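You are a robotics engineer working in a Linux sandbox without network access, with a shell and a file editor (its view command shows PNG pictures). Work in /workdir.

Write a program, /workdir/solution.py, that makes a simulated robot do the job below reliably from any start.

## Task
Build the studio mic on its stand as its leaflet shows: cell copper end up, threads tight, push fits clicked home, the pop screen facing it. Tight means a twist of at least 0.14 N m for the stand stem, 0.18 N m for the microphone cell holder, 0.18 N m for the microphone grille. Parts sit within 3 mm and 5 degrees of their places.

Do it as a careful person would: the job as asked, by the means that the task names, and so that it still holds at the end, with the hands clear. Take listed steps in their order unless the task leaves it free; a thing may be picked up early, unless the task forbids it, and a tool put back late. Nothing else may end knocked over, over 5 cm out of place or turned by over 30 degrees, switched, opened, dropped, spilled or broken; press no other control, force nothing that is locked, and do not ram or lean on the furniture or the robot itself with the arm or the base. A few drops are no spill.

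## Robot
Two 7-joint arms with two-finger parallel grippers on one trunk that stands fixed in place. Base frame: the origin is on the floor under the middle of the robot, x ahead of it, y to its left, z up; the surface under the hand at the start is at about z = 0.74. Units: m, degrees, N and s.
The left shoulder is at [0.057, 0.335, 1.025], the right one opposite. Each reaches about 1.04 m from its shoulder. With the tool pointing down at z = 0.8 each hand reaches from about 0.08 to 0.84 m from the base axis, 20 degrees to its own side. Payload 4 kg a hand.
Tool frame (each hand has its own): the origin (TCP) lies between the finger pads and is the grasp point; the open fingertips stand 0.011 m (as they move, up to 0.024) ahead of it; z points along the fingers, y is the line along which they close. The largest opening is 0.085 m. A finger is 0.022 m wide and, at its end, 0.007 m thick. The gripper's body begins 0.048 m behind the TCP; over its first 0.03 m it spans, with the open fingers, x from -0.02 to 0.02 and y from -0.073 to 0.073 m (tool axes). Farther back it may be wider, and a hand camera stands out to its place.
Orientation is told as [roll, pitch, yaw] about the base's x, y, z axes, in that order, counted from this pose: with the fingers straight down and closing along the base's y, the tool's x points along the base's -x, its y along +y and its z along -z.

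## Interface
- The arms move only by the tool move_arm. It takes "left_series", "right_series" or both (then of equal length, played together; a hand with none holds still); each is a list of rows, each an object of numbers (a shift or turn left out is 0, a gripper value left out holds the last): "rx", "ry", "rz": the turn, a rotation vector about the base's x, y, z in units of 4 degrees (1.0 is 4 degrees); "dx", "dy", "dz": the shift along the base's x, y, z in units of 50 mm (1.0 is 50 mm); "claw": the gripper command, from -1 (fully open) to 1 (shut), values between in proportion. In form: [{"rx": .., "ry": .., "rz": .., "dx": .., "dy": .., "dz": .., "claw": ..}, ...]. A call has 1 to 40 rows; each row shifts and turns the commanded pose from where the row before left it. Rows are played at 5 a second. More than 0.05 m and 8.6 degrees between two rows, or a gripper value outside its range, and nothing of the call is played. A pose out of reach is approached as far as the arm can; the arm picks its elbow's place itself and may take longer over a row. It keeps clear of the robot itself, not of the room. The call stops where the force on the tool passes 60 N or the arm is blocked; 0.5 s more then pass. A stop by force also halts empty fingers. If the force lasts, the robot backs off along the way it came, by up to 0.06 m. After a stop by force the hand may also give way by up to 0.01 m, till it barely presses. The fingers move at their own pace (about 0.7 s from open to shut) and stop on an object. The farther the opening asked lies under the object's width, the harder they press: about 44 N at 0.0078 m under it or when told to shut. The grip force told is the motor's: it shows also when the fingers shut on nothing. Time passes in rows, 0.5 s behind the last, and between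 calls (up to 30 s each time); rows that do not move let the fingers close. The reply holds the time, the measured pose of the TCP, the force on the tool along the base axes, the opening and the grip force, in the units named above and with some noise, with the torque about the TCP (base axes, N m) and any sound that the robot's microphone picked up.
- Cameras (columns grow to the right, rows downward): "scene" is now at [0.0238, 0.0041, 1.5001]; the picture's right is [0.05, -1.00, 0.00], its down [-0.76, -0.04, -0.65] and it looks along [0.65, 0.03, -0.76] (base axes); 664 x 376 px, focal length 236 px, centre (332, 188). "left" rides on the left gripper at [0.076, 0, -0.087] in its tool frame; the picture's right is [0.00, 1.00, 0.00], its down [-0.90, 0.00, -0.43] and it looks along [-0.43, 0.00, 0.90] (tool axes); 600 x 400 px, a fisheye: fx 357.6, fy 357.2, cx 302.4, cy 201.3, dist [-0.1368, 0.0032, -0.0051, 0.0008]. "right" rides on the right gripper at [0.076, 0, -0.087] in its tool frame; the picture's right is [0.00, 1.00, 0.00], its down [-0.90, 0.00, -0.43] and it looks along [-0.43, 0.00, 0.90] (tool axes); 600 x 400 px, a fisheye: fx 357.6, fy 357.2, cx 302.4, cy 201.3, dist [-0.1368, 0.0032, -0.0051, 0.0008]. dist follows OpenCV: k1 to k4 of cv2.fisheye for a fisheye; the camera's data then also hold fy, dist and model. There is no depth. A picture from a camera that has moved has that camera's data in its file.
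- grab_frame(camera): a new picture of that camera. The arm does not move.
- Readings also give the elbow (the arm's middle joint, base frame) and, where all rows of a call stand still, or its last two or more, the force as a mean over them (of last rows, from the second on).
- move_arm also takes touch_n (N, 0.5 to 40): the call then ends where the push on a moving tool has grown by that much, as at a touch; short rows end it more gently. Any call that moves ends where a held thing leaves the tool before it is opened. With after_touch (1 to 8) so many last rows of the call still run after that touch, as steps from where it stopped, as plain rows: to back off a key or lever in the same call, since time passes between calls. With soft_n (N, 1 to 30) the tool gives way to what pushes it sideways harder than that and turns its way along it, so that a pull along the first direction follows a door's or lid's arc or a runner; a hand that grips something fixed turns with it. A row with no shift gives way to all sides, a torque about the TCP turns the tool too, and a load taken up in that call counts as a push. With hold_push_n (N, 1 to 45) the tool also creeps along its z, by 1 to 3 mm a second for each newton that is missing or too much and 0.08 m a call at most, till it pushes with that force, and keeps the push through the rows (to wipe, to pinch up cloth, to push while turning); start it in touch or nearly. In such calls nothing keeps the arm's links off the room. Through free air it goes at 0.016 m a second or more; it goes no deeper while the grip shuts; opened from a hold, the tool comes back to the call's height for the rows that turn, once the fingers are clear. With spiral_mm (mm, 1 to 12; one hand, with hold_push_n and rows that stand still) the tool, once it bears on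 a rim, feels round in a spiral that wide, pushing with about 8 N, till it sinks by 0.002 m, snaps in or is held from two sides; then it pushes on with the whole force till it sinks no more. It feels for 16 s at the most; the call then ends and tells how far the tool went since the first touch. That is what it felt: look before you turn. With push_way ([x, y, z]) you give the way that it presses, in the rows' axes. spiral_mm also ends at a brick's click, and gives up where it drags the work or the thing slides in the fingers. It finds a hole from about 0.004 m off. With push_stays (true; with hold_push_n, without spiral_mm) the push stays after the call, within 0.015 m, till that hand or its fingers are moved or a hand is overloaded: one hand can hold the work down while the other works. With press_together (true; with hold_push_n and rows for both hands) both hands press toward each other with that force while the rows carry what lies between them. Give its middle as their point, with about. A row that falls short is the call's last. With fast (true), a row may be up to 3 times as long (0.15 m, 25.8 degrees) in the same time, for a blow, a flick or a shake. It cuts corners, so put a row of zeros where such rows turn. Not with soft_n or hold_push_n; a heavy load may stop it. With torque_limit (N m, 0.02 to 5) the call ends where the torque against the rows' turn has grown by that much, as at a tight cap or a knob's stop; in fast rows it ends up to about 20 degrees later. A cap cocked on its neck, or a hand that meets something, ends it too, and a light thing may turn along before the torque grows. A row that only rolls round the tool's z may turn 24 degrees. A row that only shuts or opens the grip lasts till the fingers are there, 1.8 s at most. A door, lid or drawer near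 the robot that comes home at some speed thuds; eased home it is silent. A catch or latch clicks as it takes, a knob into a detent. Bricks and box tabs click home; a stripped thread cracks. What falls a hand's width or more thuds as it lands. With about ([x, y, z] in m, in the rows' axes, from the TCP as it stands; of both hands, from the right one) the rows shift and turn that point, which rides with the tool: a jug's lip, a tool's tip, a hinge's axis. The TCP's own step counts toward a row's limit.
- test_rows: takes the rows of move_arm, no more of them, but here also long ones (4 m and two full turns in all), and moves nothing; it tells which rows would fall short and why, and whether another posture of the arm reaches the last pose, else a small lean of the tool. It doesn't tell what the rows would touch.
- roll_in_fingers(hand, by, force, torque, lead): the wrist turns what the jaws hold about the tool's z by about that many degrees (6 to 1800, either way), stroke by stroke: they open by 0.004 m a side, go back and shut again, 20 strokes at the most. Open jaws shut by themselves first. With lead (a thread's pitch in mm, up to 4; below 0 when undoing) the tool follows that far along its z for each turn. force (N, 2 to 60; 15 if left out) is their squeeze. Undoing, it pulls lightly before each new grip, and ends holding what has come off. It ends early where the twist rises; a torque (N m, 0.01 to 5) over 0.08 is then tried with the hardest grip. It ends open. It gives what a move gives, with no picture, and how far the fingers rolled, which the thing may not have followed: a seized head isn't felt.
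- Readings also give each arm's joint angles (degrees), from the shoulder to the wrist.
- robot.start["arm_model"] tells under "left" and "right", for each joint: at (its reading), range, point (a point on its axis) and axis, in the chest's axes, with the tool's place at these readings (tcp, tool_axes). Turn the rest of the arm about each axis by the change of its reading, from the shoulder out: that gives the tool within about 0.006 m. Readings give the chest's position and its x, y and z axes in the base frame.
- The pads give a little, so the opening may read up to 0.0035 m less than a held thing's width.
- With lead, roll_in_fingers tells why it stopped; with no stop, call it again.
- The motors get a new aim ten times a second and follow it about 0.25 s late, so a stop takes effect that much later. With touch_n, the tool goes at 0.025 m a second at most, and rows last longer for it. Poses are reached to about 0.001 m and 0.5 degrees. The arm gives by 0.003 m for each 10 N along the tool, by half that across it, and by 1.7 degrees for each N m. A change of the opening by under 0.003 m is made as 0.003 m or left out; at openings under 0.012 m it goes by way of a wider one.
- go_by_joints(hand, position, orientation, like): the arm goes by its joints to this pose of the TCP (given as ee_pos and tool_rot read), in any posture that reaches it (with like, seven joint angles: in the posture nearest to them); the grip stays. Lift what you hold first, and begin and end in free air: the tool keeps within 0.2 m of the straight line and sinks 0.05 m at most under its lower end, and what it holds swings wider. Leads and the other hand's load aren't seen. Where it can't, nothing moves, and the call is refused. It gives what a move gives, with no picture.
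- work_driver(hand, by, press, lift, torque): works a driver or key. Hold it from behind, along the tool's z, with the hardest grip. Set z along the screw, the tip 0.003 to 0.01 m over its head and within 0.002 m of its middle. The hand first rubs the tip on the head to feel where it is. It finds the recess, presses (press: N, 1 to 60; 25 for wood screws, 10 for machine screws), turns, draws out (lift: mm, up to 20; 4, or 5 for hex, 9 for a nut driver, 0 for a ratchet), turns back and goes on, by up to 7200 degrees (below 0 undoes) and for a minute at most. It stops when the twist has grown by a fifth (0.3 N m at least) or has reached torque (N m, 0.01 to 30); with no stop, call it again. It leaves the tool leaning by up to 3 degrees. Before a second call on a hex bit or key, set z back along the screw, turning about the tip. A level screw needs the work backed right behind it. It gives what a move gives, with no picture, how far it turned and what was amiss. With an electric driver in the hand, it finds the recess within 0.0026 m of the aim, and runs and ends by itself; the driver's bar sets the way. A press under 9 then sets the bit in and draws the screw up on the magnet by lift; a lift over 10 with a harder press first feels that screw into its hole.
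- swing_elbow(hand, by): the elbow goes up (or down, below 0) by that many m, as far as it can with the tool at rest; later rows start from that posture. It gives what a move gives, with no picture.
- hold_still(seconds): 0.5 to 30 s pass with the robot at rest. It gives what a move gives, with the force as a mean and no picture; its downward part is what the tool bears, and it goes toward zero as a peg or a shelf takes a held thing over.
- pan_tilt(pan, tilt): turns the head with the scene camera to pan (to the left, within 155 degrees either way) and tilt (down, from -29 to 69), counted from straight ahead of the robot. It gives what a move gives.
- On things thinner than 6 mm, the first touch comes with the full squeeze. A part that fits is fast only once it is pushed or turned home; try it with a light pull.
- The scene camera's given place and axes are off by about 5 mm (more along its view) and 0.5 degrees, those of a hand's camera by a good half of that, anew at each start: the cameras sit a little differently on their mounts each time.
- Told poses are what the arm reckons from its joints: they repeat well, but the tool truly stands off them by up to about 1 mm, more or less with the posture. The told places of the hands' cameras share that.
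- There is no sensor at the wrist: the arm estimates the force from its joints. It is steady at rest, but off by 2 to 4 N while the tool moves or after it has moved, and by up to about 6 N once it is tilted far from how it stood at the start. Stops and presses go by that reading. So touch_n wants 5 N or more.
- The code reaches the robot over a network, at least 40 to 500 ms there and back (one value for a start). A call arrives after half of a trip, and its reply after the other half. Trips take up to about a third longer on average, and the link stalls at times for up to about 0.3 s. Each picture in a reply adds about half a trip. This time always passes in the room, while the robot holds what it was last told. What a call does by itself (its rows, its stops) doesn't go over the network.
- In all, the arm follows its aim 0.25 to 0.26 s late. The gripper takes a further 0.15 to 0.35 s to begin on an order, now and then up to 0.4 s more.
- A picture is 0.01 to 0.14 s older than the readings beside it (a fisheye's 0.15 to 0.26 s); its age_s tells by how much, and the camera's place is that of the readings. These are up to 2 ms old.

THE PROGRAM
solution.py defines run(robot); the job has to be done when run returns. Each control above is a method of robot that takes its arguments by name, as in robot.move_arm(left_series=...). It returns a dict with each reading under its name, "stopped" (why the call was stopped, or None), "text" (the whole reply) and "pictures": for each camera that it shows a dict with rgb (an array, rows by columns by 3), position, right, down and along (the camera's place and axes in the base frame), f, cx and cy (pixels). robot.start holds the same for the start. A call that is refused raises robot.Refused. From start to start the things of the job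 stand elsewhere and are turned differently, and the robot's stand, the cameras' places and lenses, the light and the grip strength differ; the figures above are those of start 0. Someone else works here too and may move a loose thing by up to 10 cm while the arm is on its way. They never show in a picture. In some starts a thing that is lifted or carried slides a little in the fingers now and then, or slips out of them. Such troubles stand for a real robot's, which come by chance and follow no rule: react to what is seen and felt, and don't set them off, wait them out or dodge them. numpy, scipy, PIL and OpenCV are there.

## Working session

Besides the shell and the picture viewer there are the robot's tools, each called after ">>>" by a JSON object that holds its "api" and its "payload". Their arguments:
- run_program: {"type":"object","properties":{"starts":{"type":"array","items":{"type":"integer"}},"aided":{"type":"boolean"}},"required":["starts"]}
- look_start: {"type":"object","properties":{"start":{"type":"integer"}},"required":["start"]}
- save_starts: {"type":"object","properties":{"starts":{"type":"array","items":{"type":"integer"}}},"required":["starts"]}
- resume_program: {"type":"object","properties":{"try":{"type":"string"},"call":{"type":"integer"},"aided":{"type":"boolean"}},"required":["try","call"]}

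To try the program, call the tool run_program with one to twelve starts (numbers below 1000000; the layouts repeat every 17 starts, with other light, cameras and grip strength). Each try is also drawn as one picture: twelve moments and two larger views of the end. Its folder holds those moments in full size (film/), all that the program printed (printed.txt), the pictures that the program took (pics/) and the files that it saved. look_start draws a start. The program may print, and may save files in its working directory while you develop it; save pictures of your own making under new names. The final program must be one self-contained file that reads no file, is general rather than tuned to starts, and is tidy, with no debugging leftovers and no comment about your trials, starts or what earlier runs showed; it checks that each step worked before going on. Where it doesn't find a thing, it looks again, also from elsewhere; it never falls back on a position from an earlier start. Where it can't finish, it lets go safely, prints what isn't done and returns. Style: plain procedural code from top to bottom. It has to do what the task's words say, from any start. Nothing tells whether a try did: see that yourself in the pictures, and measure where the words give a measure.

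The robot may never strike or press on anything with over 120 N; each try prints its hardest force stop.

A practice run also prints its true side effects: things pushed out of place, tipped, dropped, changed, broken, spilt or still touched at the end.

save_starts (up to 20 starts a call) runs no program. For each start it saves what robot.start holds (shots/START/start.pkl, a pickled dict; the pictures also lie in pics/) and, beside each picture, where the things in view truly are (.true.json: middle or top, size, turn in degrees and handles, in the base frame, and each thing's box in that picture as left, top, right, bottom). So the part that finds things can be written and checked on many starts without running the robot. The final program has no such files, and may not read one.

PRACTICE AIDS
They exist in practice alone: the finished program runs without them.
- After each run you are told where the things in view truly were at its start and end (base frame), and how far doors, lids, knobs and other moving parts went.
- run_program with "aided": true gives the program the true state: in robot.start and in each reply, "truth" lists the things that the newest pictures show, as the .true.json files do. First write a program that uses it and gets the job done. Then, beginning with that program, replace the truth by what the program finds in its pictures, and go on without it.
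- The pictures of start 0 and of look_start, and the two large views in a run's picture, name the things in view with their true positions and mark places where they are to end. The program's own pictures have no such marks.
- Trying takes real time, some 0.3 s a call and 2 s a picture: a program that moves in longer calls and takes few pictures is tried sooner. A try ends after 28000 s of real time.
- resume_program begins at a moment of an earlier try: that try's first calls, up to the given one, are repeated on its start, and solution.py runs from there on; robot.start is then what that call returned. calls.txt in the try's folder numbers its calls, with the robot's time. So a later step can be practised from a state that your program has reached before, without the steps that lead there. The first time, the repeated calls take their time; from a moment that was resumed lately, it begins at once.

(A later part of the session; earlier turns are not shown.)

```bash
cd /workdir; wc -l src/*.py; cat src/*.py > solution.py; python3 -c "import solution" && echo ok; awk 'length>120' solution.py | head; python3 -m pyflakes solution.py 2>/dev/null | head
```

```text
  102 src/a_head.py
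   86 src/b_geometry.py
   71 src/c_motion.py
  257 src/d_vision.py
  301 src/e_find.py
  212 src/f_plan.py
  278 src/g_handle.py
  460 src/h_job.py
 1767 total
ok
```

```bash
cd /workdir; cat src/g*.py
```

```text
# ---------------------------------------------------------------- looking and feeling

def look(hand, held=None):
    call('hold_still', seconds=0.5)
    call('grab_frame', camera=hand)
    return make_view(hand, NOW['pictures'][hand], held)


def tour():
    """Views of the whole table, from other places each time."""
    views = []
    for hand, (x, y, lean, heading) in itertools.product(('right', 'left'), VIEWPOINTS):
        for inward in (0, 0.04, 0.08):
            pose = np.array([x - inward, (y - inward) * SIDE[hand], 1.03, 0, -lean, heading * SIDE[hand]])
            pose = shifted(pose, NOW['chance'].uniform(-0.03, 0, 3) * FLAT * min(NOW['whim'], 1))
            if is_clear(pose[None], hand_body(opening_now(hand), load_of(hand)), obstacles()[0]):
                travel(hand, pose)
                views.append(look(hand, load_of(hand)))
                break
    return views


def survey(views=()):
    """Finds the base and all loose parts. The first survey also maps the room and calibrates the cameras."""
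    first, views = not THINGS, [*views, *tour()]
    away = {*BUILT, 'fallen disc', 'disc' if HELD.get('name') == 'screen' else HELD.get('name')}
    lost = [name for name in LOOKS if name not in away and not (name in THINGS and confirm(name, views))]
    for name in set(lost) - {'base'}:
        THINGS.pop(name, None)
    for name in lost:
        if not find(name, views) and name == 'base':
            raise RuntimeError('the base is not to be seen')
        if first and name in ('base', 'liner', 'grille'):
            on_table = [THINGS[key] for key in THINGS if key != 'disc']
            fit(on_table, views, STANDING, (10, 6, 4, 3, 2, 1.5), calibrate=True)
        if first and name == 'base':
            map_room(views)
            unmap('base')
    NOW['pin'] = find_pin(views) or NOW['pin']
    if HELD.get('name') != 'screen':
        find_screen(views)
    for name in lost:
        if name in PARTS and (name in THINGS or find(name, views, thorough=True)) and name in ROOM['mapped']:
            unmap(name)


def confirm(name, views, others=()):
    """Tells whether a thing is still about where it was noted, and notes its place more closely."""
    views = best_views(views, middle(THINGS[name]), 5) or views
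    thing = scan(THINGS[name], views, 7 * FLAT)
    fit([thing], views, STANDING, others=others)
    there = likeness(thing, views)[0] > (SURE if len(views) > 1 else 0.7 * SURE)
    if there:
        THINGS[name] = thing
    return there


def check_table(view):
    """Makes sure that no thing has left bare table where it was noted."""
    for name in THINGS.keys() - {'screen'}:
        points, _, areas = skin(THINGS[name], view)
        if np.average(cue_share([view], points, 'table'), weights=areas) > 0.6 and not confirm(name, [view]):
            raise RuntimeError(f'the {name} is no longer where it was')


def nudge(hand, shift):
    """Shifts a hand; short sideways steps are asked for less, since the arm overdoes them."""
    pose, sideways = pose_now(hand), shift * FLAT
    if play(hand, np.array([pose, shifted(pose, shift - unit(sideways) * min(0.4 * length(sideways), 0.6 * MM))])):
        raise RuntimeError(f'the {hand} arm was stopped: {NOW["stopped"]}')


def steer(hand, goal):
    """Works a hand right onto a pose nearby."""
    move(hand, goal)
    for _ in range(4):
        miss = (goal - pose_now(hand))[:3]
        if length(miss[:2]) < 0.3 * MM:
            break
        nudge(hand, miss)


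def creep(hand, goal, force=10, step=5 * MM):
    """Goes slowly toward a pose; tells whether the hand met something on the way."""
    start = pose_now(hand)
    rows = int(np.clip(np.ceil(length((goal - start)[:3]) / step), 1, 40))
    return play(hand, np.linspace(start, goal, rows + 1), touch_n=force)


def touch(hand, depth, force=5):
    """Lowers a hand by that much at most; tells whether it came to bear on something."""
    return creep(hand, shifted(pose_now(hand), -UP * depth), force, 2 * MM if force == 5 else 1.25 * MM)


def ease_off(hand):
    """Takes the push off what a hand bears on."""
    rise(hand, max(NOW[hand + '_wrist_force'][2] - 1, 0) * 0.8 * MM)


def rise(hand, height):
    play(hand, np.linspace(pose_now(hand), shifted(pose_now(hand), UP * height), 2 + int(abs(height) / 0.025)))


# ---------------------------------------------------------------- taking parts and putting them down

def held_now():
    return placed(HELD['thing'], pose_now(HELD['hand']))


def close_on(hand, name, width):
    set_opening(hand, width - 1.2 * MM if name == 'liner' else 0)
    if not -4.5 * MM < opening_now(hand) - width < 2.5 * MM:
        set_opening(hand, max(width, opening_now(hand)) + 10 * MM)
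        raise RuntimeError(f'the fingers did not get hold of the {name}')


def let_go(spare=14 * MM):
    hand, width = HELD['hand'], HELD['width']
    HELD.clear()
    set_opening(hand, width + spare)


def take(name, grip, centre=False):
    """Checks a part's place from close by and grips it. A first grip at right angles centres it."""
    hand, seen = grip['hand'], grip.get('by', name)
    set_opening(hand, grip['opening'])
    travel(hand, grip['above'])
    view, before = look(hand), THINGS[seen]
    if not confirm(seen, [view]):
        raise RuntimeError(f'the {name} is not where it was')
    check_table(view)
    after = THINGS[seen]
    turn = turned(np.degrees(np.cross(before['axis'], after['axis'])) * UP)
    position = after['foot'] + turn @ (grip['pose'][:3] - before['foot'])
    pose = unwound(hand, make_pose(position, turn @ tool_axes(grip['pose'])))
    pose[2] = grip['pose'][2]
    back, poses = grip['above'] - grip['pose'], [pose]
    if centre:
        body, room = hand_body(grip['opening']), obstacles([name])[1]
        sweeps = [along([pose + back, pose + back + quarter, pose + quarter, pose]) for quarter in QUARTER_TURNS]
        poses = [pose + quarter for quarter, sweep in zip(QUARTER_TURNS, sweeps)
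                 if strain(hand, sweep).max() < 1 and is_clear(sweep, body, room)][:1] + poses
    move(hand, poses[0] + back)
    if creep(hand, shifted(poses[0], UP * MM)):
        raise RuntimeError(f'the hand met something on its way to the {name}')
    for pose in poses:
        if pose is not poses[0]:
            set_opening(hand, grip['opening'])
        steer(hand, pose)
        close_on(hand, name, grip['width'])
    held = in_tool(THINGS.pop(name), pose_now(hand))
    if name == 'screen':
        del THINGS['disc']
    held['foot'] *= [len(poses) == 1, 0, 1]
    HELD.update(hand=hand, name=name, width=grip['width'], thing=held, back=back[:3])


def lift_out():
    move(HELD['hand'], shifted(pose_now(HELD['hand']), HELD['back']))


def from_tool(view):
    """The view, told in the frame of the tool that holds the part."""
    pose = pose_now(HELD['hand'])
    return dict(view, position=(view['position'] - pose[:3]) @ tool_axes(pose), axes=tool_axes(pose).T @ view['axes'])


def sag(view):
    """How far the held part has slid out along the fingers since it was first seen in them."""
    views, first = [from_tool(view)], HELD.get('first seen', HELD['thing'])
    now = scan(dict(first, foot=first['foot'] + UP * 6 * MM), views, 7 * UP)
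    fit([now], views, (0.01, 0.4, 3, 0.02, 0.02, 0.02), (4, 3, 2))
    return now['foot'][2] - first['foot'][2]


def check_hold(view):
    """Measures how the part sits in the fingers; tells whether that is still as it was gripped."""
    views, before = [from_tool(view)], HELD['thing']
    firm, slid = dict(before), scan(before, views, np.array([9, 0, 9]))
    fit([firm], views, GRIPPED, (4, 3, 2))
    fit([slid], views, (2, 0.4, 2, 0.1, 4, 0.1), (6, 4, 3, 2))
    scores = [likeness(thing, views)[0] for thing in (firm, slid)]
    if max(scores) < 0.2:
        if NOW[HELD['hand'] + '_grip_force'] > 5 and opening_now(HELD['hand']) > 3 * MM:
            return False
        let_go()
        raise RuntimeError('the fingers are empty')
    stayed = scores[0] > 0.75 * scores[1] and -3.2 * MM < (firm['foot'] - before['foot'])[0] < 2 * MM
    HELD['thing'] = firm if stayed else slid
    return stayed


def put_down(standing=True):
    """Sets the held part on a free spot; gives the height of the hand as the part touches down."""
    hand, name, near = HELD['hand'], HELD['name'], middle(held_now())
    for _ in range(3):
        spot = free_spot(name, hand, HELD['thing'], HELD['width'], standing, near)
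        if not spot:
            raise RuntimeError(f'there is no room to put the {name} down')
        travel(hand, spot['above'])
        view = look(hand)
        if check_hold(view):
            break
    check_table(view)
    if not creep(hand, spot['pose'] + (spot['above'] - spot['pose']) / 8):
        touch(hand, 16 * MM)
    thing, touchdown = held_now(), pose_now(hand)[2]
    axis, height = (UP, 0) if standing else (unit(thing['axis'] * FLAT), max(ring[2] for ring in thing['rings']))
    THINGS[name] = dict(thing, foot=thing['foot'] * FLAT + UP * (TABLE + height * MM), axis=axis)
    if name == 'screen':
        THINGS['disc'] = disc_of(THINGS[name])
    let_go(spot['opening'] - HELD['width'])
    move(hand, spot['above'])
    return touchdown


def push_out(name):
    """Pushes a part that is hemmed in toward more room, with the shut fingertips."""
    points, heights, options = solid_points(THINGS[name], 4), obstacles([name])[-1]['heights'], []
    centre = points.mean(0)
    for angle in range(0, 360, 15):
        way = towards(angle)
        passing = points + way * np.arange(8, 48, 8)[:, None, None] * MM
        blocked = np.mean(passing[..., 2] + 2 * MM < heights[map_index(passing)])
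        behind = centre - way * (((centre - points) @ way).max() + 11 * MM) + UP * fingertip(0)
        options += [dict(hand=hand, pose=np.r_[behind, 0, 0, angle + turn], push=way * 28 * MM, opening=0,
                         cost=50 * blocked) for hand in SIDE for turn in (90, -90)]
    best = easiest(options, [name], suits=lambda option: ends_clear(option, option['push'], name))
    if best:
        hand = best['hand']
        set_opening(hand, 0)
        travel(hand, best['above'])
        if not creep(hand, best['pose']):
            creep(hand, shifted(best['pose'], best['push']), step=2 * MM)
        rise(hand, 0.08)


def shift_part(name):
    """Moves a part to a free spot: onto its foot if a hand can do that, or else so that one can next time."""
    thing = THINGS[name]
    upright = {slant: abs(slant) / 30 for slant in (0, 15, -15, 30, -30, 42, -42, 55, -55)}
    lying = {slant: abs(abs(slant) - 90) / 30 for slant in (90, -90, 70, -70, 110, -110, 55, -55, 125, -125)}
    raising = {55: 0, 45: 1, 35: 2, -55: 2, -45: 2}
    for standing, slants in ((True, upright if thing['axis'][2] > 0.9 else raising), (False, lying)):
        def has_spot(grip):
            return free_spot(name, grip['hand'], in_tool(thing, grip['pose']), grip['width'], standing, middle(thing))

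        grip = easiest(grips(name, thing, slants), [name], suits=has_spot)
        if grip:
            take(name, grip)
            lift_out()
            put_down(standing)
            return
    if NOW['whim'] and name != 'screen':
        push_out(name)
    raise RuntimeError(f'no hand gets round the {name}')


def grip_from_above(name):
    """Stands a part where a hand gets at it from straight above, and gives that grip."""
    for _ in range(4):
        thing = THINGS[name]
        on_stand = length((thing['foot'] - THINGS['base']['foot'])[:2]) < 5 * MM
        without = [name, 'base'] if on_stand else [name]
        grip = thing['axis'][2] > 0.99 and easiest(grips(name, dict(thing, axis=UP), {0: 0}), without)
        if grip:
            return grip
        shift_part(name)
    raise RuntimeError(f'the {name} could not be stood up')


def fetch(name):
    take(name, grip_from_above(name), centre=True)
    HELD['first seen'] = dict(HELD['thing'])
    fit([HELD['first seen']], [from_tool(look(HELD['hand']))], GRIPPED, (4, 3, 2))
    lift_out()
```

```bash
cd /workdir; cat src/h*.py
```

```text
# ---------------------------------------------------------------- setting parts on the stand

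def top_of(thing, beyond=0.0):
    """The height of a standing thing's top, leaving out what is within so many mm of its axis."""
    return point_on(thing, max(ring[1] for ring in thing['rings'] if ring[2] > beyond))[2]


def go_over(point, hands, opening, held=None):
    """Takes one of these hands to a point, fingers down and with room to roll; gives that hand."""
    options = [dict(hand=hand, pose=np.r_[point, 0, 0, bearing(point - SHOULDER[hand]) + roll], opening=opening,
                    rise=MM, cost=abs(roll) / 60 + 5 * length(pose_now(hand)[:3] - point))
               for hand in hands for roll in range(-150, 151, 15)]
    best = easiest(options, (), held)
    if not best:
        raise RuntimeError('no hand gets over the place')
    travel(best['hand'], best['pose'])
    return best['hand']


def line_up(name, target):
    """Fetches a part and holds it over a standing thing; gives the middle of that thing's top."""
    for tries_left in (3, 2, 1, 0):
        fetch(name)
        hand, held = HELD['hand'], HELD['thing']
        go_over(THINGS[target]['foot'] * FLAT + UP * (top_of(THINGS[target]) + 38 * MM + held['foot'][2]),
                [hand], opening_now(hand), held)
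        view = look(hand)
        if sag(view) < 2 * MM and check_hold(view) or not tries_left:
            if not confirm(target, [view], [held_now()]):
                raise RuntimeError(f'the {target} is not where it was')
            check_table(view)
            whole = THINGS[target]
            upper = [ring for ring in whole['rings'] if point_on(whole, ring[1] + 62)[2] > top_of(whole)]
            crown = dict(whole, rings=upper)
            fit([crown], [view], (1, 1, 0.1, 0.02, 0.02, 1), (3, 2, 1.5), others=[held_now()])
            return crown['foot'] * FLAT + UP * top_of(crown)
        put_down()


def feel_in(top, deep_enough, lowest, spread=0.7 * MM):
    """Lowers the held part from over a point, trying places round it till its foot gets deep enough."""
    hand = HELD['hand']
    places = [towards(angle) * ring * spread
              for ring, count in enumerate((1, 6, 9)) for angle in range(0, 360, 360 // count)]
    for gap in (16 * MM, 9 * MM):
        nudge(hand, top + UP * gap - held_now()['foot'])
    for place in places:
        for gap in (5 * MM, 2.5 * MM):
            nudge(hand, top + place + UP * gap - held_now()['foot'])
        for force in (5, 7):
            touch(hand, held_now()['foot'][2] - lowest, force)
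            if held_now()['foot'][2] < deep_enough:
                return
        slid = sag(look(hand))
        if slid > MM and held_now()['foot'][2] - slid < deep_enough:
            return
        if slid > 4 * MM:
            raise RuntimeError(f'the {HELD["name"]} has slid in the fingers')
        top = top * FLAT + held_now()['foot'] * UP
        rise(hand, 8 * MM)
    raise RuntimeError(f'the {HELD["name"]} does not go on')


def set_on(name):
    part, top = PARTS[name], line_up(name, 'base')
    seat = point_on(THINGS['base'], part['seat'])[2]
    NOW['loose'] |= 'clicks' in part
    feel_in(top, seat + part['proud'] * MM, seat + (2 if name == 'liner' else -4) * MM)


def is_set_on(name):
    off = THINGS[name]['foot'] - point_on(THINGS['base'], PARTS[name]['seat'])
    return length(off[:2]) < 5 * MM and off[2] < (PARTS[name]['proud'] + 0.5) * MM


def rise_over(hand, thing, gap=34 * MM):
    """Lifts a hand clear of the stand and of a part on it; the arm stops once where the fingers come free."""
    height = max(top_of(thing), top_of(THINGS['base'])) + gap
    for _ in range(2):
        if abs(height - pose_now(hand)[2]) > 3 * MM:
            rise(hand, height - pose_now(hand)[2])


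def leave_on_stand():
    """Lets go of the held part where it is and takes the fingers up clear of it."""
    hand, thing = HELD['hand'], held_now()
    THINGS[HELD['name']] = dict(thing, axis=UP)
    let_go()
    rise_over(hand, thing)


def press_home(hand):
    """Pushes harder and harder, till the loose push fit clicks."""
    for force in (14, 18, 24, 30, 35, 40):
        if NOW['loose']:
            touch(hand, 0.05, force)
    if NOW['loose']:
        rise(hand, -4 * MM)
        touch(hand, 0.05, 40)


def feel_top(name):
    """Sets the fingertips on a part on the stand; gives the hand and how far the part is above its seat."""
    part, base = PARTS[name], THINGS['base']
    home = make_thing(name, point_on(base, part['seat']))
    opening, tip = part['feel'] * MM, fingertip(part['feel'] * MM) + 1.8 * MM
    now = THINGS.get(name, make_thing(name, base['foot'] * FLAT + UP * top_of(base)))
    start = base['foot'] * FLAT + UP * (max(top_of(now), top_of(base)) + 34 * MM)
    hand = min(SIDE, key=lambda hand: length(pose_now(hand)[:3] - start))
    if length(pose_now(hand)[:3] - start) > 4 * MM:
        hand = go_over(start, SIDE, 0.06)
        steer(hand, np.r_[start, 0, 0, pose_now(hand)[5]])
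    set_opening(hand, opening)
    for _ in range(2):
        touch(hand, pose_now(hand)[2] - tip - top_of(home, part['feel'] / 2) + 8.5 * MM)
    proud = pose_now(hand)[2] - tip - top_of(home, part['feel'] / 2)
    THINGS.pop(name, None)
    if proud < -5.6 * MM:
        raise RuntimeError(f'the {name} is neither to be seen nor on the stand')
    THINGS[name] = dict(now, foot=home['foot'] + UP * proud)
    return hand, proud


def click_back_in(name):
    """Where a push fit under the held part has popped: eases it out of its catch and presses it home anew."""
    print(f'a push fit has popped under the {name}')
    set_opening(HELD['hand'], 0)
    rise(HELD['hand'], 2.5 * MM)
    leave_on_stand()
    hand = feel_top(name)[0]
    press_home(hand)
    rise_over(hand, THINGS[name], 45 * MM)


def screw_tight(name):
    """Turns a threaded part on till its twist is reached, and reached again at once."""
    for squeeze in (7, 9, 20, 20, 20, 20) if name == 'grille' else [20] * 5:
        if not HELD:
            take(name, grip_from_above(name))
            touch(HELD['hand'], 0.02, 20)
            ease_off(HELD['hand'])
        call('roll_in_fingers', hand=HELD['hand'], by=1800, force=squeeze, torque=PARTS[name]['twist'], lead=1.25)
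        if 'rose to the torque' in NOW['text'] and NOW['fingers rolled'] < 45:
            NOW['loose'] = False    # a loose push fit would have turned along
            return
        if NOW['loose']:
            click_back_in(name)
    if HELD:
        leave_on_stand()
    raise RuntimeError(f'the {name} does not come tight')


def wring_ring_down(hand, proud):
    """The tight ring cocks under a straight push, so it is turned down, the way that tightens the threads."""
    pose = shifted(pose_now(hand), -UP * 7 * MM)
    home = pose[2] - proud
    set_opening(hand, RING_WIDTH + 12 * MM)
    for force in (6, 8, 10, 12, 14, 16, 18, 21, 24, 28):
        steer(hand, pose)
        close_on(hand, 'ring', RING_WIDTH)
        play(hand, np.linspace(pose, pose - [0, 0, 0, 0, 0, 30], 13), hold_push_n=force)
        sunk, pose[2] = pose[2] - pose_now(hand)[2], pose_now(hand)[2]
        ease_off(hand)
        set_opening(hand, RING_WIDTH + 12 * MM)
        if sunk < 0.7 * MM and pose[2] < home + MM:
            return


def take_ring_off(hand):
    """A ring that has fallen onto the stand hangs askew there, so it goes back to the table first."""
    ring = make_thing('ring', point_on(THINGS['base'], PARTS['ring']['seat'] + 16))
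    set_opening(hand, RING_WIDTH + 18 * MM)
    steer(hand, np.r_[ring['foot'] + UP * (fingertip(RING_WIDTH) - 2 * MM), pose_now(hand)[3:]])
    del THINGS['ring']
    close_on(hand, 'ring', RING_WIDTH)
    HELD.update(hand=hand, name='ring', width=RING_WIDTH, thing=in_tool(ring, pose_now(hand)), back=UP * 0.06)
    lift_out()
    put_down()


def try_sleeve():
    """The sleeve's ends look alike, but the preamp's catch lies less deep in the upper one."""
    for _ in range(4):
        if THINGS['sleeve'].get('right way up'):
            return
        grip_from_above('sleeve')
        if max(length((THINGS['sleeve']['foot'] - at) * FLAT) for at in SHOULDER.values()) > 0.665:
            shift_part('sleeve')
        rim = line_up('preamp', 'sleeve')
        feel_in(rim, rim[2] - 3 * MM, rim[2] - 11 * MM)
        in_sleeve = pose_now(HELD['hand'])[2]
        rise(HELD['hand'], 0.04)
        depth = RINGS['sleeve'][0][1] - (in_sleeve - put_down()) / MM
        print(f'the preamp sinks {depth:.1f} mm into the sleeve')
        if 3.4 < depth < 5.35:
            THINGS['sleeve']['right way up'] = True
        elif 5.35 <= depth < 7:
            THINGS['sleeve'].update(foot=rim, axis=-UP)
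    if not THINGS['sleeve'].get('right way up'):
        raise RuntimeError("the sleeve's upper end was not found")


def build(name):
    """Puts a part on the stand, fastens it, and feels that it is home."""
    part = PARTS[name]
    if name not in THINGS:
        hand, proud = feel_top(name)
        if name == 'ring' and proud > 1.5 * MM:
            take_ring_off(hand)
        else:
            rise(hand, 0.04)
    if not is_set_on(name):
        if name == 'sleeve':
            try_sleeve()
        set_on(name)
    if 'twist' in part:
        screw_tight(name)
    if HELD:
        leave_on_stand()
    hand, proud = feel_top(name)
    for _ in range(3):
        if NOW['loose']:
            press_home(hand)
        elif proud < 1.5 * MM:
            break
        elif name == 'ring':
            wring_ring_down(hand, proud)
        else:
            touch(hand, proud + 0.015, 7 if name == 'liner' else 25)
        rise_over(hand, THINGS[name])
        hand, proud = feel_top(name)
    rise_over(hand, THINGS[name], 45 * MM)
    if proud > 1.5 * MM or NOW['loose']:
        raise RuntimeError(f'the {name} is not home')
    del THINGS[name]
    rings = [(low + part['seat'], high + part['seat'], *rest) for low, high, *rest in RINGS[name]]
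    THINGS['base']['rings'] = RINGS['base'] = sorted([*RINGS['base'], *rings], key=lambda ring: ring[1])


# ---------------------------------------------------------------- the base and the pop screen

def distance_to_line(points, start, end):
    way = (end - start) * FLAT
    share = np.clip(((points - start) * way).sum(-1) / (length(way) ** 2 + 1e-12), 0, 1)
    return length((points - start - way * share[..., None]) * FLAT)


def parts_in_way(start, end):
    return [name for name in PARTS if name in THINGS and name != 'screen' and length(end - start) > MM
            and distance_to_line(solid_points(THINGS[name], 12), start, end).min() < 70 * MM]


def working_place():
    """The nearest place for the base at which both hands reach the stand and have room to roll."""
    start, cells = THINGS['base']['foot'], map_cells()[::3, ::3]
    low, tall = (cells[ROOM['heights'][::3, ::3] > height] for height in (0.015, 0.08))
    pin = NOW['pin']['foot'] - start
    best, lowest_cost = start, np.inf
    for shift in [np.zeros(3), *sorted(box_points([(-0.25, 0.15), (-0.2, 0.2), (0, 0)], 0.012), key=length)]:
        spot, spare = start + shift, 0.012 * shift.any()
        reaches = [spot - SHOULDER['right'], spot - SHOULDER['left'], spot + pin - SHOULDER['left']]
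        if (length(shift) < lowest_cost and length(np.array(reaches) * FLAT).max() < 0.655 - spare and spot[0] > 0.4
                and length((spot - THINGS['disc']['foot']) * FLAT) > 0.14 + spare and length(tall - spot).min() > 0.13
                and (not spare or distance_to_line(low, start + unit(shift) * 0.01, spot).min() > 64 * MM)):
            cost = length(shift) + 0.04 * len(parts_in_way(start, spot))
            if cost < lowest_cost:
                best, lowest_cost = spot, cost
    return best


def slide_base(shift):
    """Drags the base along the table by its stud."""
    grip = easiest(grips('base', THINGS['base'], {0: 0, 12: 1, -12: 1}), ['base'],
                   suits=lambda grip: ends_clear(grip, shift, 'base'))
    if not grip:
        raise RuntimeError('no hand gets at the base')
    take('base', grip)
    hand, start = grip['hand'], pose_now(grip['hand'])
    THINGS['base'] = held_now()
    HELD.clear()
    creep(hand, shifted(start, shift), 35)
    set_opening(hand, grip['opening'] + 20 * MM)
    for thing in (THINGS['base'], NOW['pin']):
        thing['foot'] = thing['foot'] + (pose_now(hand) - start)[:3] * FLAT
    rise(hand, 0.08)
    if not confirm('base', [look(hand)]):
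        raise RuntimeError('the base did not follow the hand')


def place_base():
    """Brings the base to its working place, once the parts in its way are set aside."""
    for _ in range(3):
        start, end = THINGS['base']['foot'], working_place()
        ROOM['kept'] = distance_to_line(map_cells(), start, end) < 64 * MM
        if length(end - start) < MM:
            return
        for name in parts_in_way(start, end):
            shift_part(name)
        slide_base(end - start)


def pin_bearing():
    return bearing(NOW['pin']['foot'] - THINGS['base']['foot'])


def screen_pose(held, foot, side):
    """The pose of a hand that holds the pop screen upright on this foot, with one side (0 or 180) to the stand."""
    across = unit(np.cross(held['axis'], held['face']))
    axes = turned(UP * (pin_bearing() + side)) @ [np.cross(across, held['axis']), across, held['axis']]
    return make_pose(foot - axes @ held['foot'], axes)


def beside_pin(hand, held):
    """The best way for this hand to hold the pop screen just outside the pin, or None."""
    options = []
    for side in (0, 180):
        pose = screen_pose(held, NOW['pin']['foot'] + UP * 25 * MM, side)
        if strain(hand, pose[None])[0] < 1:
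            options += [dict(hand=hand, pose=shifted(pose, towards(pin_bearing() + turn) * gap), side=side,
                             opening=8 * MM, rise=MM, cost=abs(turn) / 60 - 50 * gap)
                        for turn in (0, 40, -40, 70, -70) for gap in (0.04, 0.02, 0.003)]
    return easiest(options, ['screen', 'disc'], held)


def take_screen():
    """Pinches the disc from above; fingers that close askew turn the pop screen on its foot."""
    for _ in range(3):
        if THINGS['screen']['axis'][2] < 0.9:
            shift_part('screen')
    screen, options = THINGS['screen'], []
    for hand, side, askew, lean, spare in itertools.product(
            SIDE, (90, -90), (0, 20, -20, 35, -35, 45, -45), (0, 10, -10, 20, -20), (26, 14)):
        heading = bearing(screen['face']) + side + askew
        pose = np.r_[screen['foot'] + UP * (DISC_HEIGHT + 14 * MM), towards(heading - 90)[:2] * lean, heading]
        options.append(dict(hand=hand, pose=pose, by='disc', width=6 * MM, opening=(spare + 0.6 * abs(askew)) * MM,
                            held=dict(in_tool(screen, pose), face=np.array([0.0, 1.0, 0.0])),
                            cost=abs(askew) / 15 + abs(lean) / 10 - spare / 3, rise=0.055))
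    grip = easiest(options, ['screen', 'disc'], suits=lambda grip: beside_pin(grip['hand'], grip['held']))
    if not grip or screen['axis'][2] < 0.9:
        raise RuntimeError('no hand gets at the pop screen')
    take('screen', grip)
    HELD['thing']['face'] = grip['held']['face']


def set_screen_on(hand):
    """Carries the pop screen to the base, sees how it hangs and where the pin is, and lowers it onto the pin."""
    beside = beside_pin(hand, HELD['thing'])
    if not beside:
        raise RuntimeError('the pin is out of reach')
    travel(hand, beside['pose'])
    view, before = look(hand), held_now()
    screen = scan(scan(before, [view], 20 * FLAT), [view], 3 * FLAT)
    pads = before['foot'] + before['axis'] * length(HELD['thing']['foot'])
    screen['axis'] = unit(pads - screen['foot'])
    fit([screen], [view], (3, 3, 1, 0.5, 0.5, 1))
    HELD['thing'] = in_tool(screen, pose_now(hand))
    pin = confirm('base', [view], [screen]) and find_pin([view], pin_bearing(), 28)
    if not pin:
        raise RuntimeError('the pin is not where it was')
    NOW.update(pin=pin, loose=True)
    top = point_on(pin, RINGS['pin'][0][1])
    move(hand, unwound(hand, screen_pose(HELD['thing'], top + UP * 16 * MM, beside['side'])))
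    feel_in(top, top[2] - 7 * MM, pin['foot'][2] - 10 * MM, 1.3 * MM)


def fit_screen():
    """Pushes the pop screen onto the base's pin, its disc facing the microphone."""
    on_pin = length(THINGS['screen']['foot'] - NOW['pin']['foot']) < 11 * MM
    take_screen()
    hand = HELD['hand']
    if not on_pin:
        lift_out()
        set_screen_on(hand)
    askew = wrap(2 * (pin_bearing() - bearing(held_now()['face']))) / 2
    if abs(askew) > 2:
        pose = pose_now(hand)
        move(hand, unwound(hand, make_pose(pose[:3], turned(UP * askew) @ tool_axes(pose))))
    press_home(hand)
    if NOW['loose']:
        rise(hand, 0.04)
        raise RuntimeError('the pop screen did not click')
    ease_off(hand)
    THINGS.update(screen=held_now(), disc=disc_of(held_now()))
    let_go(8 * MM)
    rise(hand, 0.06)
    NOW['haven'].pop(hand)
    if not confirm('disc', [look(hand)]):
        raise RuntimeError('the pop screen is not to be seen on its pin')


# ---------------------------------------------------------------- the job

def begin(robot):
    NOW.update(robot.start, robot=robot, chance=np.random.default_rng(0), whim=0.0, loose=False, pin=None, haven={})
    MOUNT.update({hand: np.zeros(6) for hand in SIDE})
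    ROOM.update(heights=np.zeros(MAP_SHAPE, np.float32), bulky=np.zeros(MAP_SHAPE, bool),
                kept=np.zeros(MAP_SHAPE, bool), wall=0.7, area=WORK_AREA)
    NOW['first views'] = [make_view(hand, robot.start['pictures'][hand]) for hand in SIDE]


def look_round():
    """Parks both hands and makes the first survey."""
    for hand in ('right', 'left'):
        aside = np.array([0.4, 0.29 * SIDE[hand], 1.09])
        roll = np.clip(SIDE[hand] * NOW[hand + '_joint angles'][6], -160, 160)
        go_untwisted(hand, np.r_[aside, 0, 0, bearing(aside - SHOULDER[hand]) - roll])
        move(hand, PARK[hand])
    survey(NOW['first views'])


def recover():
    """Backs out of a step that went wrong, and finds everything anew."""
    NOW['whim'] += 0.4
    for hand in SIDE:
        if HELD.get('hand') != hand and NOW[hand + '_grip_force'] > 1:
            set_opening(hand, opening_now(hand) + 10 * MM)
        if hand in NOW['haven']:
            ease_off(hand)
            move(hand, NOW['haven'].pop(hand))
    if THINGS:
        try:
            if HELD:
                put_down(HELD['thing']['axis'][2] < -0.45)
        finally:
            survey()


def persist(name):
    """Does one step, with some more tries where it goes wrong; tells whether it is done."""
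    step = {'survey': look_round, 'base': place_base, 'screen': fit_screen}.get(name, lambda: build(name))
    NOW['whim'] = 0.0
    for attempt in range(TRIES):
        try:
            if attempt:
                recover()
            step()
            return True
        except (RuntimeError, ValueError) as trouble:
            print(f'{name}: {trouble}')
        except KeyError as missing:
            print(f'{name}: the {missing} has not been found')
    return False


def run(robot):
    begin(robot)
    try:
        for name in ['survey', 'base', *PARTS]:
            if not persist(name):
                recover()
                break
            BUILT.extend({name} & PARTS.keys())
        for hand in SIDE:
            travel(hand, PARK[hand])
    except (RuntimeError, ValueError, KeyError) as trouble:
        print(f'the hands could not be parked: {trouble}')
    missing = [name for name in PARTS if name not in BUILT]
    print('not fitted: ' + ', '.join(missing) if missing else 'the microphone is built')
```

>>> {"api": "run_program", "payload": {"starts": [137,138,139,141,144,147]}}

```text
start 137: the program ran to its end; ended at 1842 s after 907 calls; force stops 0; side effects: none; picture: runs/072_start137/film.png
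truly, at the start (base frame, m): microphone stand base middle [0.696, 0.018, 0.755], turned -175.0 degrees; brass spacer middle [0.508, 0.121, 0.744], turned 94.0 degrees; orange rubber damper middle [0.499, -0.036, 0.744], turned 42.0 degrees; copper-topped cell middle [0.445, 0.071, 0.765], turned 93.0 degrees; red trim ring middle [0.575, 0.335, 0.744], turned -94.0 degrees; yellow foam liner middle [0.472, 0.203, 0.754], turned -74.0 degrees; stand stem middle [0.71, -0.096, 0.753], turned 138.0 degrees; microphone cell holder middle [0.699, -0.174, 0.761], turned -176.0 degrees; blue microphone sleeve middle [0.44, -0.144, 0.761], turned 70.0 degrees; microphone preamplifier middle [0.674, 0.251, 0.759], turned 159.0 degrees; microphone capsule middle [0.584, 0.012, 0.751], turned 110.0 degrees; microphone grille middle [0.38, 0.013, 0.763], turned -143.0 degrees; pop screen middle [0.594, 0.216, 0.855], turned -86.0 degrees; peg board middle [0.596, 0.191, 0.754], turned -86.0 degrees
truly, at the end (base frame, m): microphone stand base middle [0.609, 0.015, 0.755], turned -169.0 degrees; copper-topped cell middle [0.445, 0.071, 0.765], turned 93.0 degrees; red trim ring middle [0.575, 0.335, 0.744], turned -94.0 degrees; yellow foam liner middle [0.472, 0.203, 0.754], turned -74.0 degrees; stand stem middle [0.609, 0.015, 0.782], turned -55.0 degrees; microphone cell holder middle [0.609, 0.015, 0.826], turned 41.0 degrees; blue microphone sleeve middle [0.44, -0.144, 0.761], turned 70.0 degrees; microphone preamplifier middle [0.674, 0.251, 0.759], turned 159.0 degrees; microphone capsule middle [0.325, -0.125, 0.751], turned 110.0 degrees; microphone grille middle [0.38, 0.013, 0.763], turned -143.0 degrees; pop screen middle [0.594, 0.216, 0.855], turned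 -86.0 degrees; brass thumb nut middle [0.595, -0.463, 0.895], turned -90.0 degrees; valve guard middle [0.595, -0.56, 0.881], turned -90.0 degrees; valve middle [0.595, -0.51, 0.828], turned -90.0 degrees; valve middle [0.595, -0.56, 0.828], turned -90.0 degrees; brass thumb nut middle [0.595, -0.657, 0.895], turned -90.0 degrees
cell: the cell is neither to be seen nor on the stand
cell: the cell is neither to be seen nor on the stand
cell: the cell is neither to be seen nor on the stand
cell: the cell is neither to be seen nor on the stand
cell: the cell is neither to be seen nor on the stand
cell: the cell is neither to be seen nor on the stand
cell: no hand gets round the cell
cell: the cell is neither to be seen nor on the stand
cell: the cell is neither to be seen nor on the stand
cell: the cell is neither to be seen nor on the stand
not fitted: cell, sleeve, preamp, capsule, ring, liner, grille, screen

start 138: the program ran to its end; ended at 2185 s after 1203 calls; force stops 0; side effects: none; picture: runs/072_start138/film.png
truly, at the start (base frame, m): microphone stand base middle [0.624, 0.016, 0.755], turned -90.0 degrees; brass spacer middle [0.461, -0.047, 0.744], turned -5.0 degrees; orange rubber damper middle [0.511, 0.143, 0.744], turned -3.0 degrees; copper-topped cell middle [0.432, 0.187, 0.765], turned -107.0 degrees; red trim ring middle [0.623, 0.149, 0.744], turned 6.0 degrees; yellow foam liner middle [0.624, -0.13, 0.754], turned 5.0 degrees; stand stem middle [0.413, -0.232, 0.753], turned -98.0 degrees; microphone cell holder middle [0.522, 0.007, 0.761], turned -90.0 degrees; blue microphone sleeve middle [0.532, -0.225, 0.761], turned -164.0 degrees; microphone preamplifier middle [0.606, 0.274, 0.759], turned 96.0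 degrees; microphone capsule middle [0.675, -0.118, 0.751], turned -68.0 degrees; microphone grille middle [0.654, -0.228, 0.763], turned 65.0 degrees; pop screen middle [0.702, 0.251, 0.855], turned -84.0 degrees; brass thumb nut middle [0.595, -0.463, 0.895], turned -90.0 degrees
truly, at the end (base frame, m): microphone stand base middle [0.604, 0.015, 0.755], turned -92.0 degrees; brass spacer middle [0.604, 0.014, 0.784], turned 3.0 degrees; red trim ring middle [0.604, 0.015, 0.89], turned 178.0 degrees; stand stem middle [0.604, 0.015, 0.782], turned -34.0 degrees; microphone cell holder middle [0.604, 0.015, 0.826], turned -5.0 degrees; blue microphone sleeve middle [0.604, 0.015, 0.847], turned -48.0 degrees; microphone preamplifier middle [0.604, 0.015, 0.893], turned -3.0 degrees; microphone grille middle [0.604, 0.015, 0.918], turned 9.0 degrees; pop screen middle [0.558, 0.017, 0.861], turned 89.0 degrees; brass thumb nut middle [0.595, -0.463, 0.895], turned -90.0 degrees; valve guard middle [0.595, -0.56, 0.881], turned -90.0 degrees; valve middle [0.595, -0.51, 0.828], turned -90.0 degrees; valve middle [0.595, -0.56, 0.828], turned -90.0 degrees; brass thumb nut middle [0.595, -0.657, 0.895], turned -90.0 degrees; valve middle [0.595, -0.61, 0.828], turned -90.0 degrees; valve amplifier volume knob middle [0.55, -0.648, 0.767], turned to 0.0 degrees (shut -135.0, open 135.0)
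truly, parts that move: valve amplifier volume knob turns from -135 (shut) to 135 (open) degrees: 0 at the start, 0 to 0 on the way, 0 at the end
the preamp sinks 4.4 mm into the sleeve
sleeve: it slipped out of the fingers
the preamp sinks 5.9 mm into the sleeve
sleeve: the ring is no longer where it was
sleeve: the ring is no longer where it was
the preamp sinks 4.3 mm into the sleeve
the microphone is built

start 139: the program ran to its end; ended at 3730 s after 1746 calls; force stops 0; side effects: none; picture: runs/072_start139/film.png
truly, at the start (base frame, m): microphone stand base middle [0.667, 0.015, 0.755], turned -76.0 degrees; brass spacer middle [0.416, 0.175, 0.744], turned 70.0 degrees; orange rubber damper middle [0.541, -0.035, 0.744], turned -160.0 degrees; copper-topped cell middle [0.427, 0.087, 0.765], turned 103.0 degrees; red trim ring middle [0.376, 0.095, 0.744], turned 0.0 degrees; yellow foam liner middle [0.66, -0.223, 0.754], turned 71.0 degrees; stand stem middle [0.639, -0.127, 0.753], turned -149.0 degrees; microphone cell holder middle [0.533, 0.122, 0.761], turned -170.0 degrees; blue microphone sleeve middle [0.427, 0.02, 0.761], turned 169.0 degrees; microphone preamplifier middle [0.523, 0.266, 0.759], turned -170.0 degrees; microphone capsule middle [0.544, -0.136, 0.751], turned 172.0 degrees; microphone grille middle [0.574, -0.232, 0.763], turned -32.0 degrees; pop screen middle [0.643, 0.259, 0.855], turned -89.0 degrees; peg board middle [0.644, 0.234, 0.754], turned -89.0 degrees; brass thumb nut middle [0.595, -0.463, 0.895], turned -90.0 degrees
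truly, at the end (base frame, m): microphone stand base middle [0.613, 0.004, 0.755], turned -76.0 degrees; red trim ring middle [0.613, 0.004, 0.89], turned -144.0 degrees; stand stem middle [0.613, 0.004, 0.782], turned 63.0 degrees; microphone cell holder middle [0.613, 0.004, 0.826], turned 21.0 degrees; blue microphone sleeve middle [0.613, 0.004, 0.847], turned -158.0 degrees; microphone preamplifier middle [0.613, 0.004, 0.893], turned 117.0 degrees; microphone grille middle [0.613, 0.004, 0.918], turned -78.0 degrees; pop screen middle [0.568, -0.006, 0.861], turned -75.0 degrees; brass thumb nut middle [0.595, -0.463, 0.895], turned -90.0 degrees; valve guard middle [0.595, -0.56, 0.881], turned -90.0 degrees; valve middle [0.595, -0.51, 0.828], turned -90.0 degrees; valve middle [0.595, -0.56, 0.828], turned -90.0 degrees; brass thumb nut middle [0.595, -0.657, 0.895], turned -90.0 degrees; valve middle [0.595, -0.61, 0.828], turned -90.0 degrees; valve amplifier volume knob middle [0.55, -0.648, 0.767], turned to 0.0 degrees (shut -135.0, open 135.0); valve amplifier middle [0.627, -0.56, 0.82], turned -90.0 degrees
truly, parts that move: valve amplifier volume knob turns from -135 (shut) to 135 (open) degrees: 0 at the start, 0 to 0 on the way, 0 at the end
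holder: the holder does not come tight
cell: the cell is neither to be seen nor on the stand
cell: the cell is neither to be seen nor on the stand
cell: the cell is neither to be seen nor on the stand
cell: the cell is neither to be seen nor on the stand
cell: the cell is neither to be seen nor on the stand
cell: the cell is neither to be seen nor on the stand
cell: the cell is neither to be seen nor on the stand
cell: the cell is neither to be seen nor on the stand
sleeve: it slipped out of the fingers
sleeve: the fingers did not get hold of the preamp
sleeve: the fingers did not get hold of the preamp
the preamp sinks 5.7 mm into the sleeve
the preamp sinks 4.7 mm into the sleeve
the microphone is built

start 141: the program ran to its end; ended at 1908 s after 1004 calls; force stops 0; side effects: none; picture: runs/072_start141/film.png
truly, at the start (base frame, m): microphone stand base middle [0.647, 0.007, 0.755], turned -83.0 degrees; brass spacer middle [0.449, 0.09, 0.744], turned 121.0 degrees; orange rubber damper middle [0.489, 0.018, 0.744], turned -100.0 degrees; copper-topped cell middle [0.492, 0.05, 0.765], turned -71.0 degrees; red trim ring middle [0.472, 0.163, 0.744], turned -97.0 degrees; yellow foam liner middle [0.491, -0.048, 0.754], turned -35.0 degrees; stand stem middle [0.527, -0.143, 0.753], turned -132.0 degrees; microphone cell holder middle [0.602, 0.314, 0.761], turned -169.0 degrees; blue microphone sleeve middle [0.531, -0.273, 0.761], turned 39.0 degrees; microphone preamplifier middle [0.511, 0.271, 0.759], turned -10.0 degrees; microphone capsule middle [0.706, -0.093, 0.751], turned -78.0 degrees; microphone grille middle [0.408, -0.123, 0.763], turned -1.0 degrees; pop screen middle [0.69, 0.206, 0.855], turned -95.0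 degrees; peg board middle [0.688, 0.181, 0.754], turned -95.0 degrees; brass thumb nut middle [0.595, -0.463, 0.895], turned -90.0 degrees
truly, at the end (base frame, m): microphone stand base middle [0.607, 0.01, 0.755], turned -77.0 degrees; orange rubber damper middle [0.607, 0.01, 0.792], turned -48.0 degrees; copper-topped cell middle [0.492, 0.05, 0.765], turned -71.0 degrees; red trim ring middle [0.472, 0.163, 0.744], turned -97.0 degrees; yellow foam liner middle [0.491, -0.048, 0.754], turned -35.0 degrees; stand stem middle [0.607, 0.01, 0.782], turned -36.0 degrees; microphone cell holder middle [0.607, 0.01, 0.826], turned 38.0 degrees; blue microphone sleeve middle [0.531, -0.273, 0.761], turned 39.0 degrees; microphone preamplifier middle [0.511, 0.271, 0.759], turned -10.0 degrees; microphone capsule middle [0.706, -0.093, 0.751], turned -78.0 degrees; microphone grille middle [0.408, -0.123, 0.763], turned -1.0 degrees; pop screen middle [0.69, 0.206, 0.855], turned -95.0 degrees; brass thumb nut middle [0.595, -0.463, 0.895], turned -90.0 degrees; valve guard middle [0.595, -0.56, 0.881], turned -90.0 degrees; valve middle [0.595, -0.51, 0.828], turned -90.0 degrees; valve middle [0.595, -0.56, 0.828], turned -90.0 degrees
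cell: the cell is neither to be seen nor on the stand
cell: the cell is neither to be seen nor on the stand
cell: the cell is neither to be seen nor on the stand
cell: the cell is neither to be seen nor on the stand
cell: the cell is neither to be seen nor on the stand
cell: the cell is neither to be seen nor on the stand
cell: the cell is neither to be seen nor on the stand
cell: the cell is neither to be seen nor on the stand
cell: the cell is neither to be seen nor on the stand
cell: the cell is not where it was
not fitted: cell, sleeve, preamp, capsule, ring, liner, grille, screen

start 144: the program ran to its end; ended at 1772 s after 829 calls; force stops 0; side effects: none; picture: runs/072_start144/film.png
truly, at the start (base frame, m): microphone stand base middle [0.432, -0.208, 0.755], turned 107.0 degrees; brass spacer middle [0.66, 0.005, 0.744], turned 14.0 degrees; orange rubber damper middle [0.543, -0.046, 0.744], turned 75.0 degrees; copper-topped cell middle [0.536, 0.133, 0.765], turned -96.0 degrees; red trim ring middle [0.471, 0.054, 0.744], turned -137.0 degrees; yellow foam liner middle [0.717, -0.004, 0.754], turned 36.0 degrees; stand stem middle [0.751, -0.091, 0.753], turned 104.0 degrees; microphone cell holder middle [0.427, 0.19, 0.761], turned 40.0 degrees; blue microphone sleeve middle [0.62, 0.143, 0.761], turned -46.0 degrees; microphone preamplifier middle [0.575, 0.231, 0.759], turned 30.0 degrees; microphone capsule middle [0.62, -0.109, 0.751], turned 40.0 degrees; microphone grille middle [0.698, -0.245, 0.763], turned -143.0 degrees; pop screen middle [0.726, 0.223, 0.855], turned -80.0 degrees; brass thumb nut middle [0.645, -0.463, 0.895], turned -90.0 degrees
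truly, at the end (base frame, m): microphone stand base middle [0.419, -0.189, 0.755], turned 104.0 degrees; orange rubber damper middle [0.419, -0.189, 0.792], turned 66.0 degrees; red trim ring middle [0.419, -0.189, 0.89], turned -7.0 degrees; stand stem middle [0.419, -0.189, 0.782], turned -147.0 degrees; microphone cell holder middle [0.419, -0.189, 0.826], turned 163.0 degrees; blue microphone sleeve middle [0.419, -0.189, 0.847], turned -6.0 degrees; microphone preamplifier middle [0.419, -0.189, 0.893], turned -128.0 degrees; microphone grille middle [0.419, -0.189, 0.918], turned -137.0 degrees; pop screen middle [0.463, -0.178, 0.861], turned -76.0 degrees; brass thumb nut middle [0.645, -0.463, 0.895], turned -90.0 degrees; valve guard middle [0.645, -0.56, 0.881], turned -90.0 degrees; valve middle [0.645, -0.51, 0.828], turned -90.0 degrees; valve middle [0.645, -0.56, 0.828], turned -90.0 degrees; brass thumb nut middle [0.645, -0.657, 0.895], turned -90.0 degrees; valve middle [0.645, -0.61, 0.828], turned -90.0 degrees
holder: the fingers did not get hold of the holder
the preamp sinks 4.8 mm into the sleeve
the microphone is built

start 147: the program ran to its end; ended at 1699 s after 847 calls; force stops 0; side effects: none; picture: runs/072_start147/film.png
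truly, at the start (base frame, m): microphone stand base middle [0.628, -0.008, 0.755], turned -83.0 degrees; brass spacer middle [0.484, 0.108, 0.744], turned 118.0 degrees; orange rubber damper middle [0.404, 0.008, 0.744], turned 67.0 degrees; copper-topped cell middle [0.757, 0.184, 0.765], turned -91.0 degrees; red trim ring middle [0.51, -0.122, 0.744], turned 118.0 degrees; yellow foam liner middle [0.738, 0.078, 0.754], turned 83.0 degrees; stand stem middle [0.658, -0.151, 0.753], turned 114.0 degrees; microphone cell holder middle [0.505, -0.017, 0.761], turned 7.0 degrees; blue microphone sleeve middle [0.577, 0.121, 0.761], turned -114.0 degrees; microphone preamplifier middle [0.465, 0.191, 0.759], turned -161.0 degrees; microphone capsule middle [0.712, -0.214, 0.751], turned -51.0 degrees; microphone grille middle [0.563, -0.288, 0.763], turned 11.0 degrees; pop screen middle [0.707, 0.205, 0.855], turned -90.0 degrees; brass thumb nut middle [0.595, -0.463, 0.895], turned -90.0 degrees
truly, at the end (base frame, m): microphone stand base middle [0.607, -0.011, 0.755], turned -84.0 degrees; brass spacer middle [0.607, -0.011, 0.784], turned 114.0 degrees; red trim ring middle [0.608, -0.011, 0.89], turned -62.0 degrees; stand stem middle [0.607, -0.011, 0.782], turned 148.0 degrees; microphone cell holder middle [0.607, -0.011, 0.826], turned -50.0 degrees; blue microphone sleeve middle [0.607, -0.011, 0.847], turned -40.0 degrees; microphone preamplifier middle [0.607, -0.011, 0.893], turned 48.0 degrees; microphone grille middle [0.607, -0.011, 0.918], turned -16.0 degrees; pop screen middle [0.561, -0.016, 0.861], turned -84.0 degrees; brass thumb nut middle [0.595, -0.463, 0.895], turned -90.0 degrees; valve guard middle [0.595, -0.56, 0.881], turned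 -90.0 degrees; valve middle [0.595, -0.51, 0.828], turned -90.0 degrees; valve middle [0.595, -0.56, 0.828], turned -90.0 degrees; brass thumb nut middle [0.595, -0.657, 0.895], turned -90.0 degrees; valve middle [0.595, -0.61, 0.828], turned -90.0 degrees; valve amplifier volume knob middle [0.55, -0.648, 0.767], turned to 0.0 degrees (shut -135.0, open 135.0)
truly, parts that move: valve amplifier volume knob turns from -135 (shut) to 135 (open) degrees: 0 at the start, 0 to 0 on the way, 0 at the end
stem: the fingers did not get hold of the stem
the preamp sinks 4.8 mm into the sleeve
the microphone is built
```

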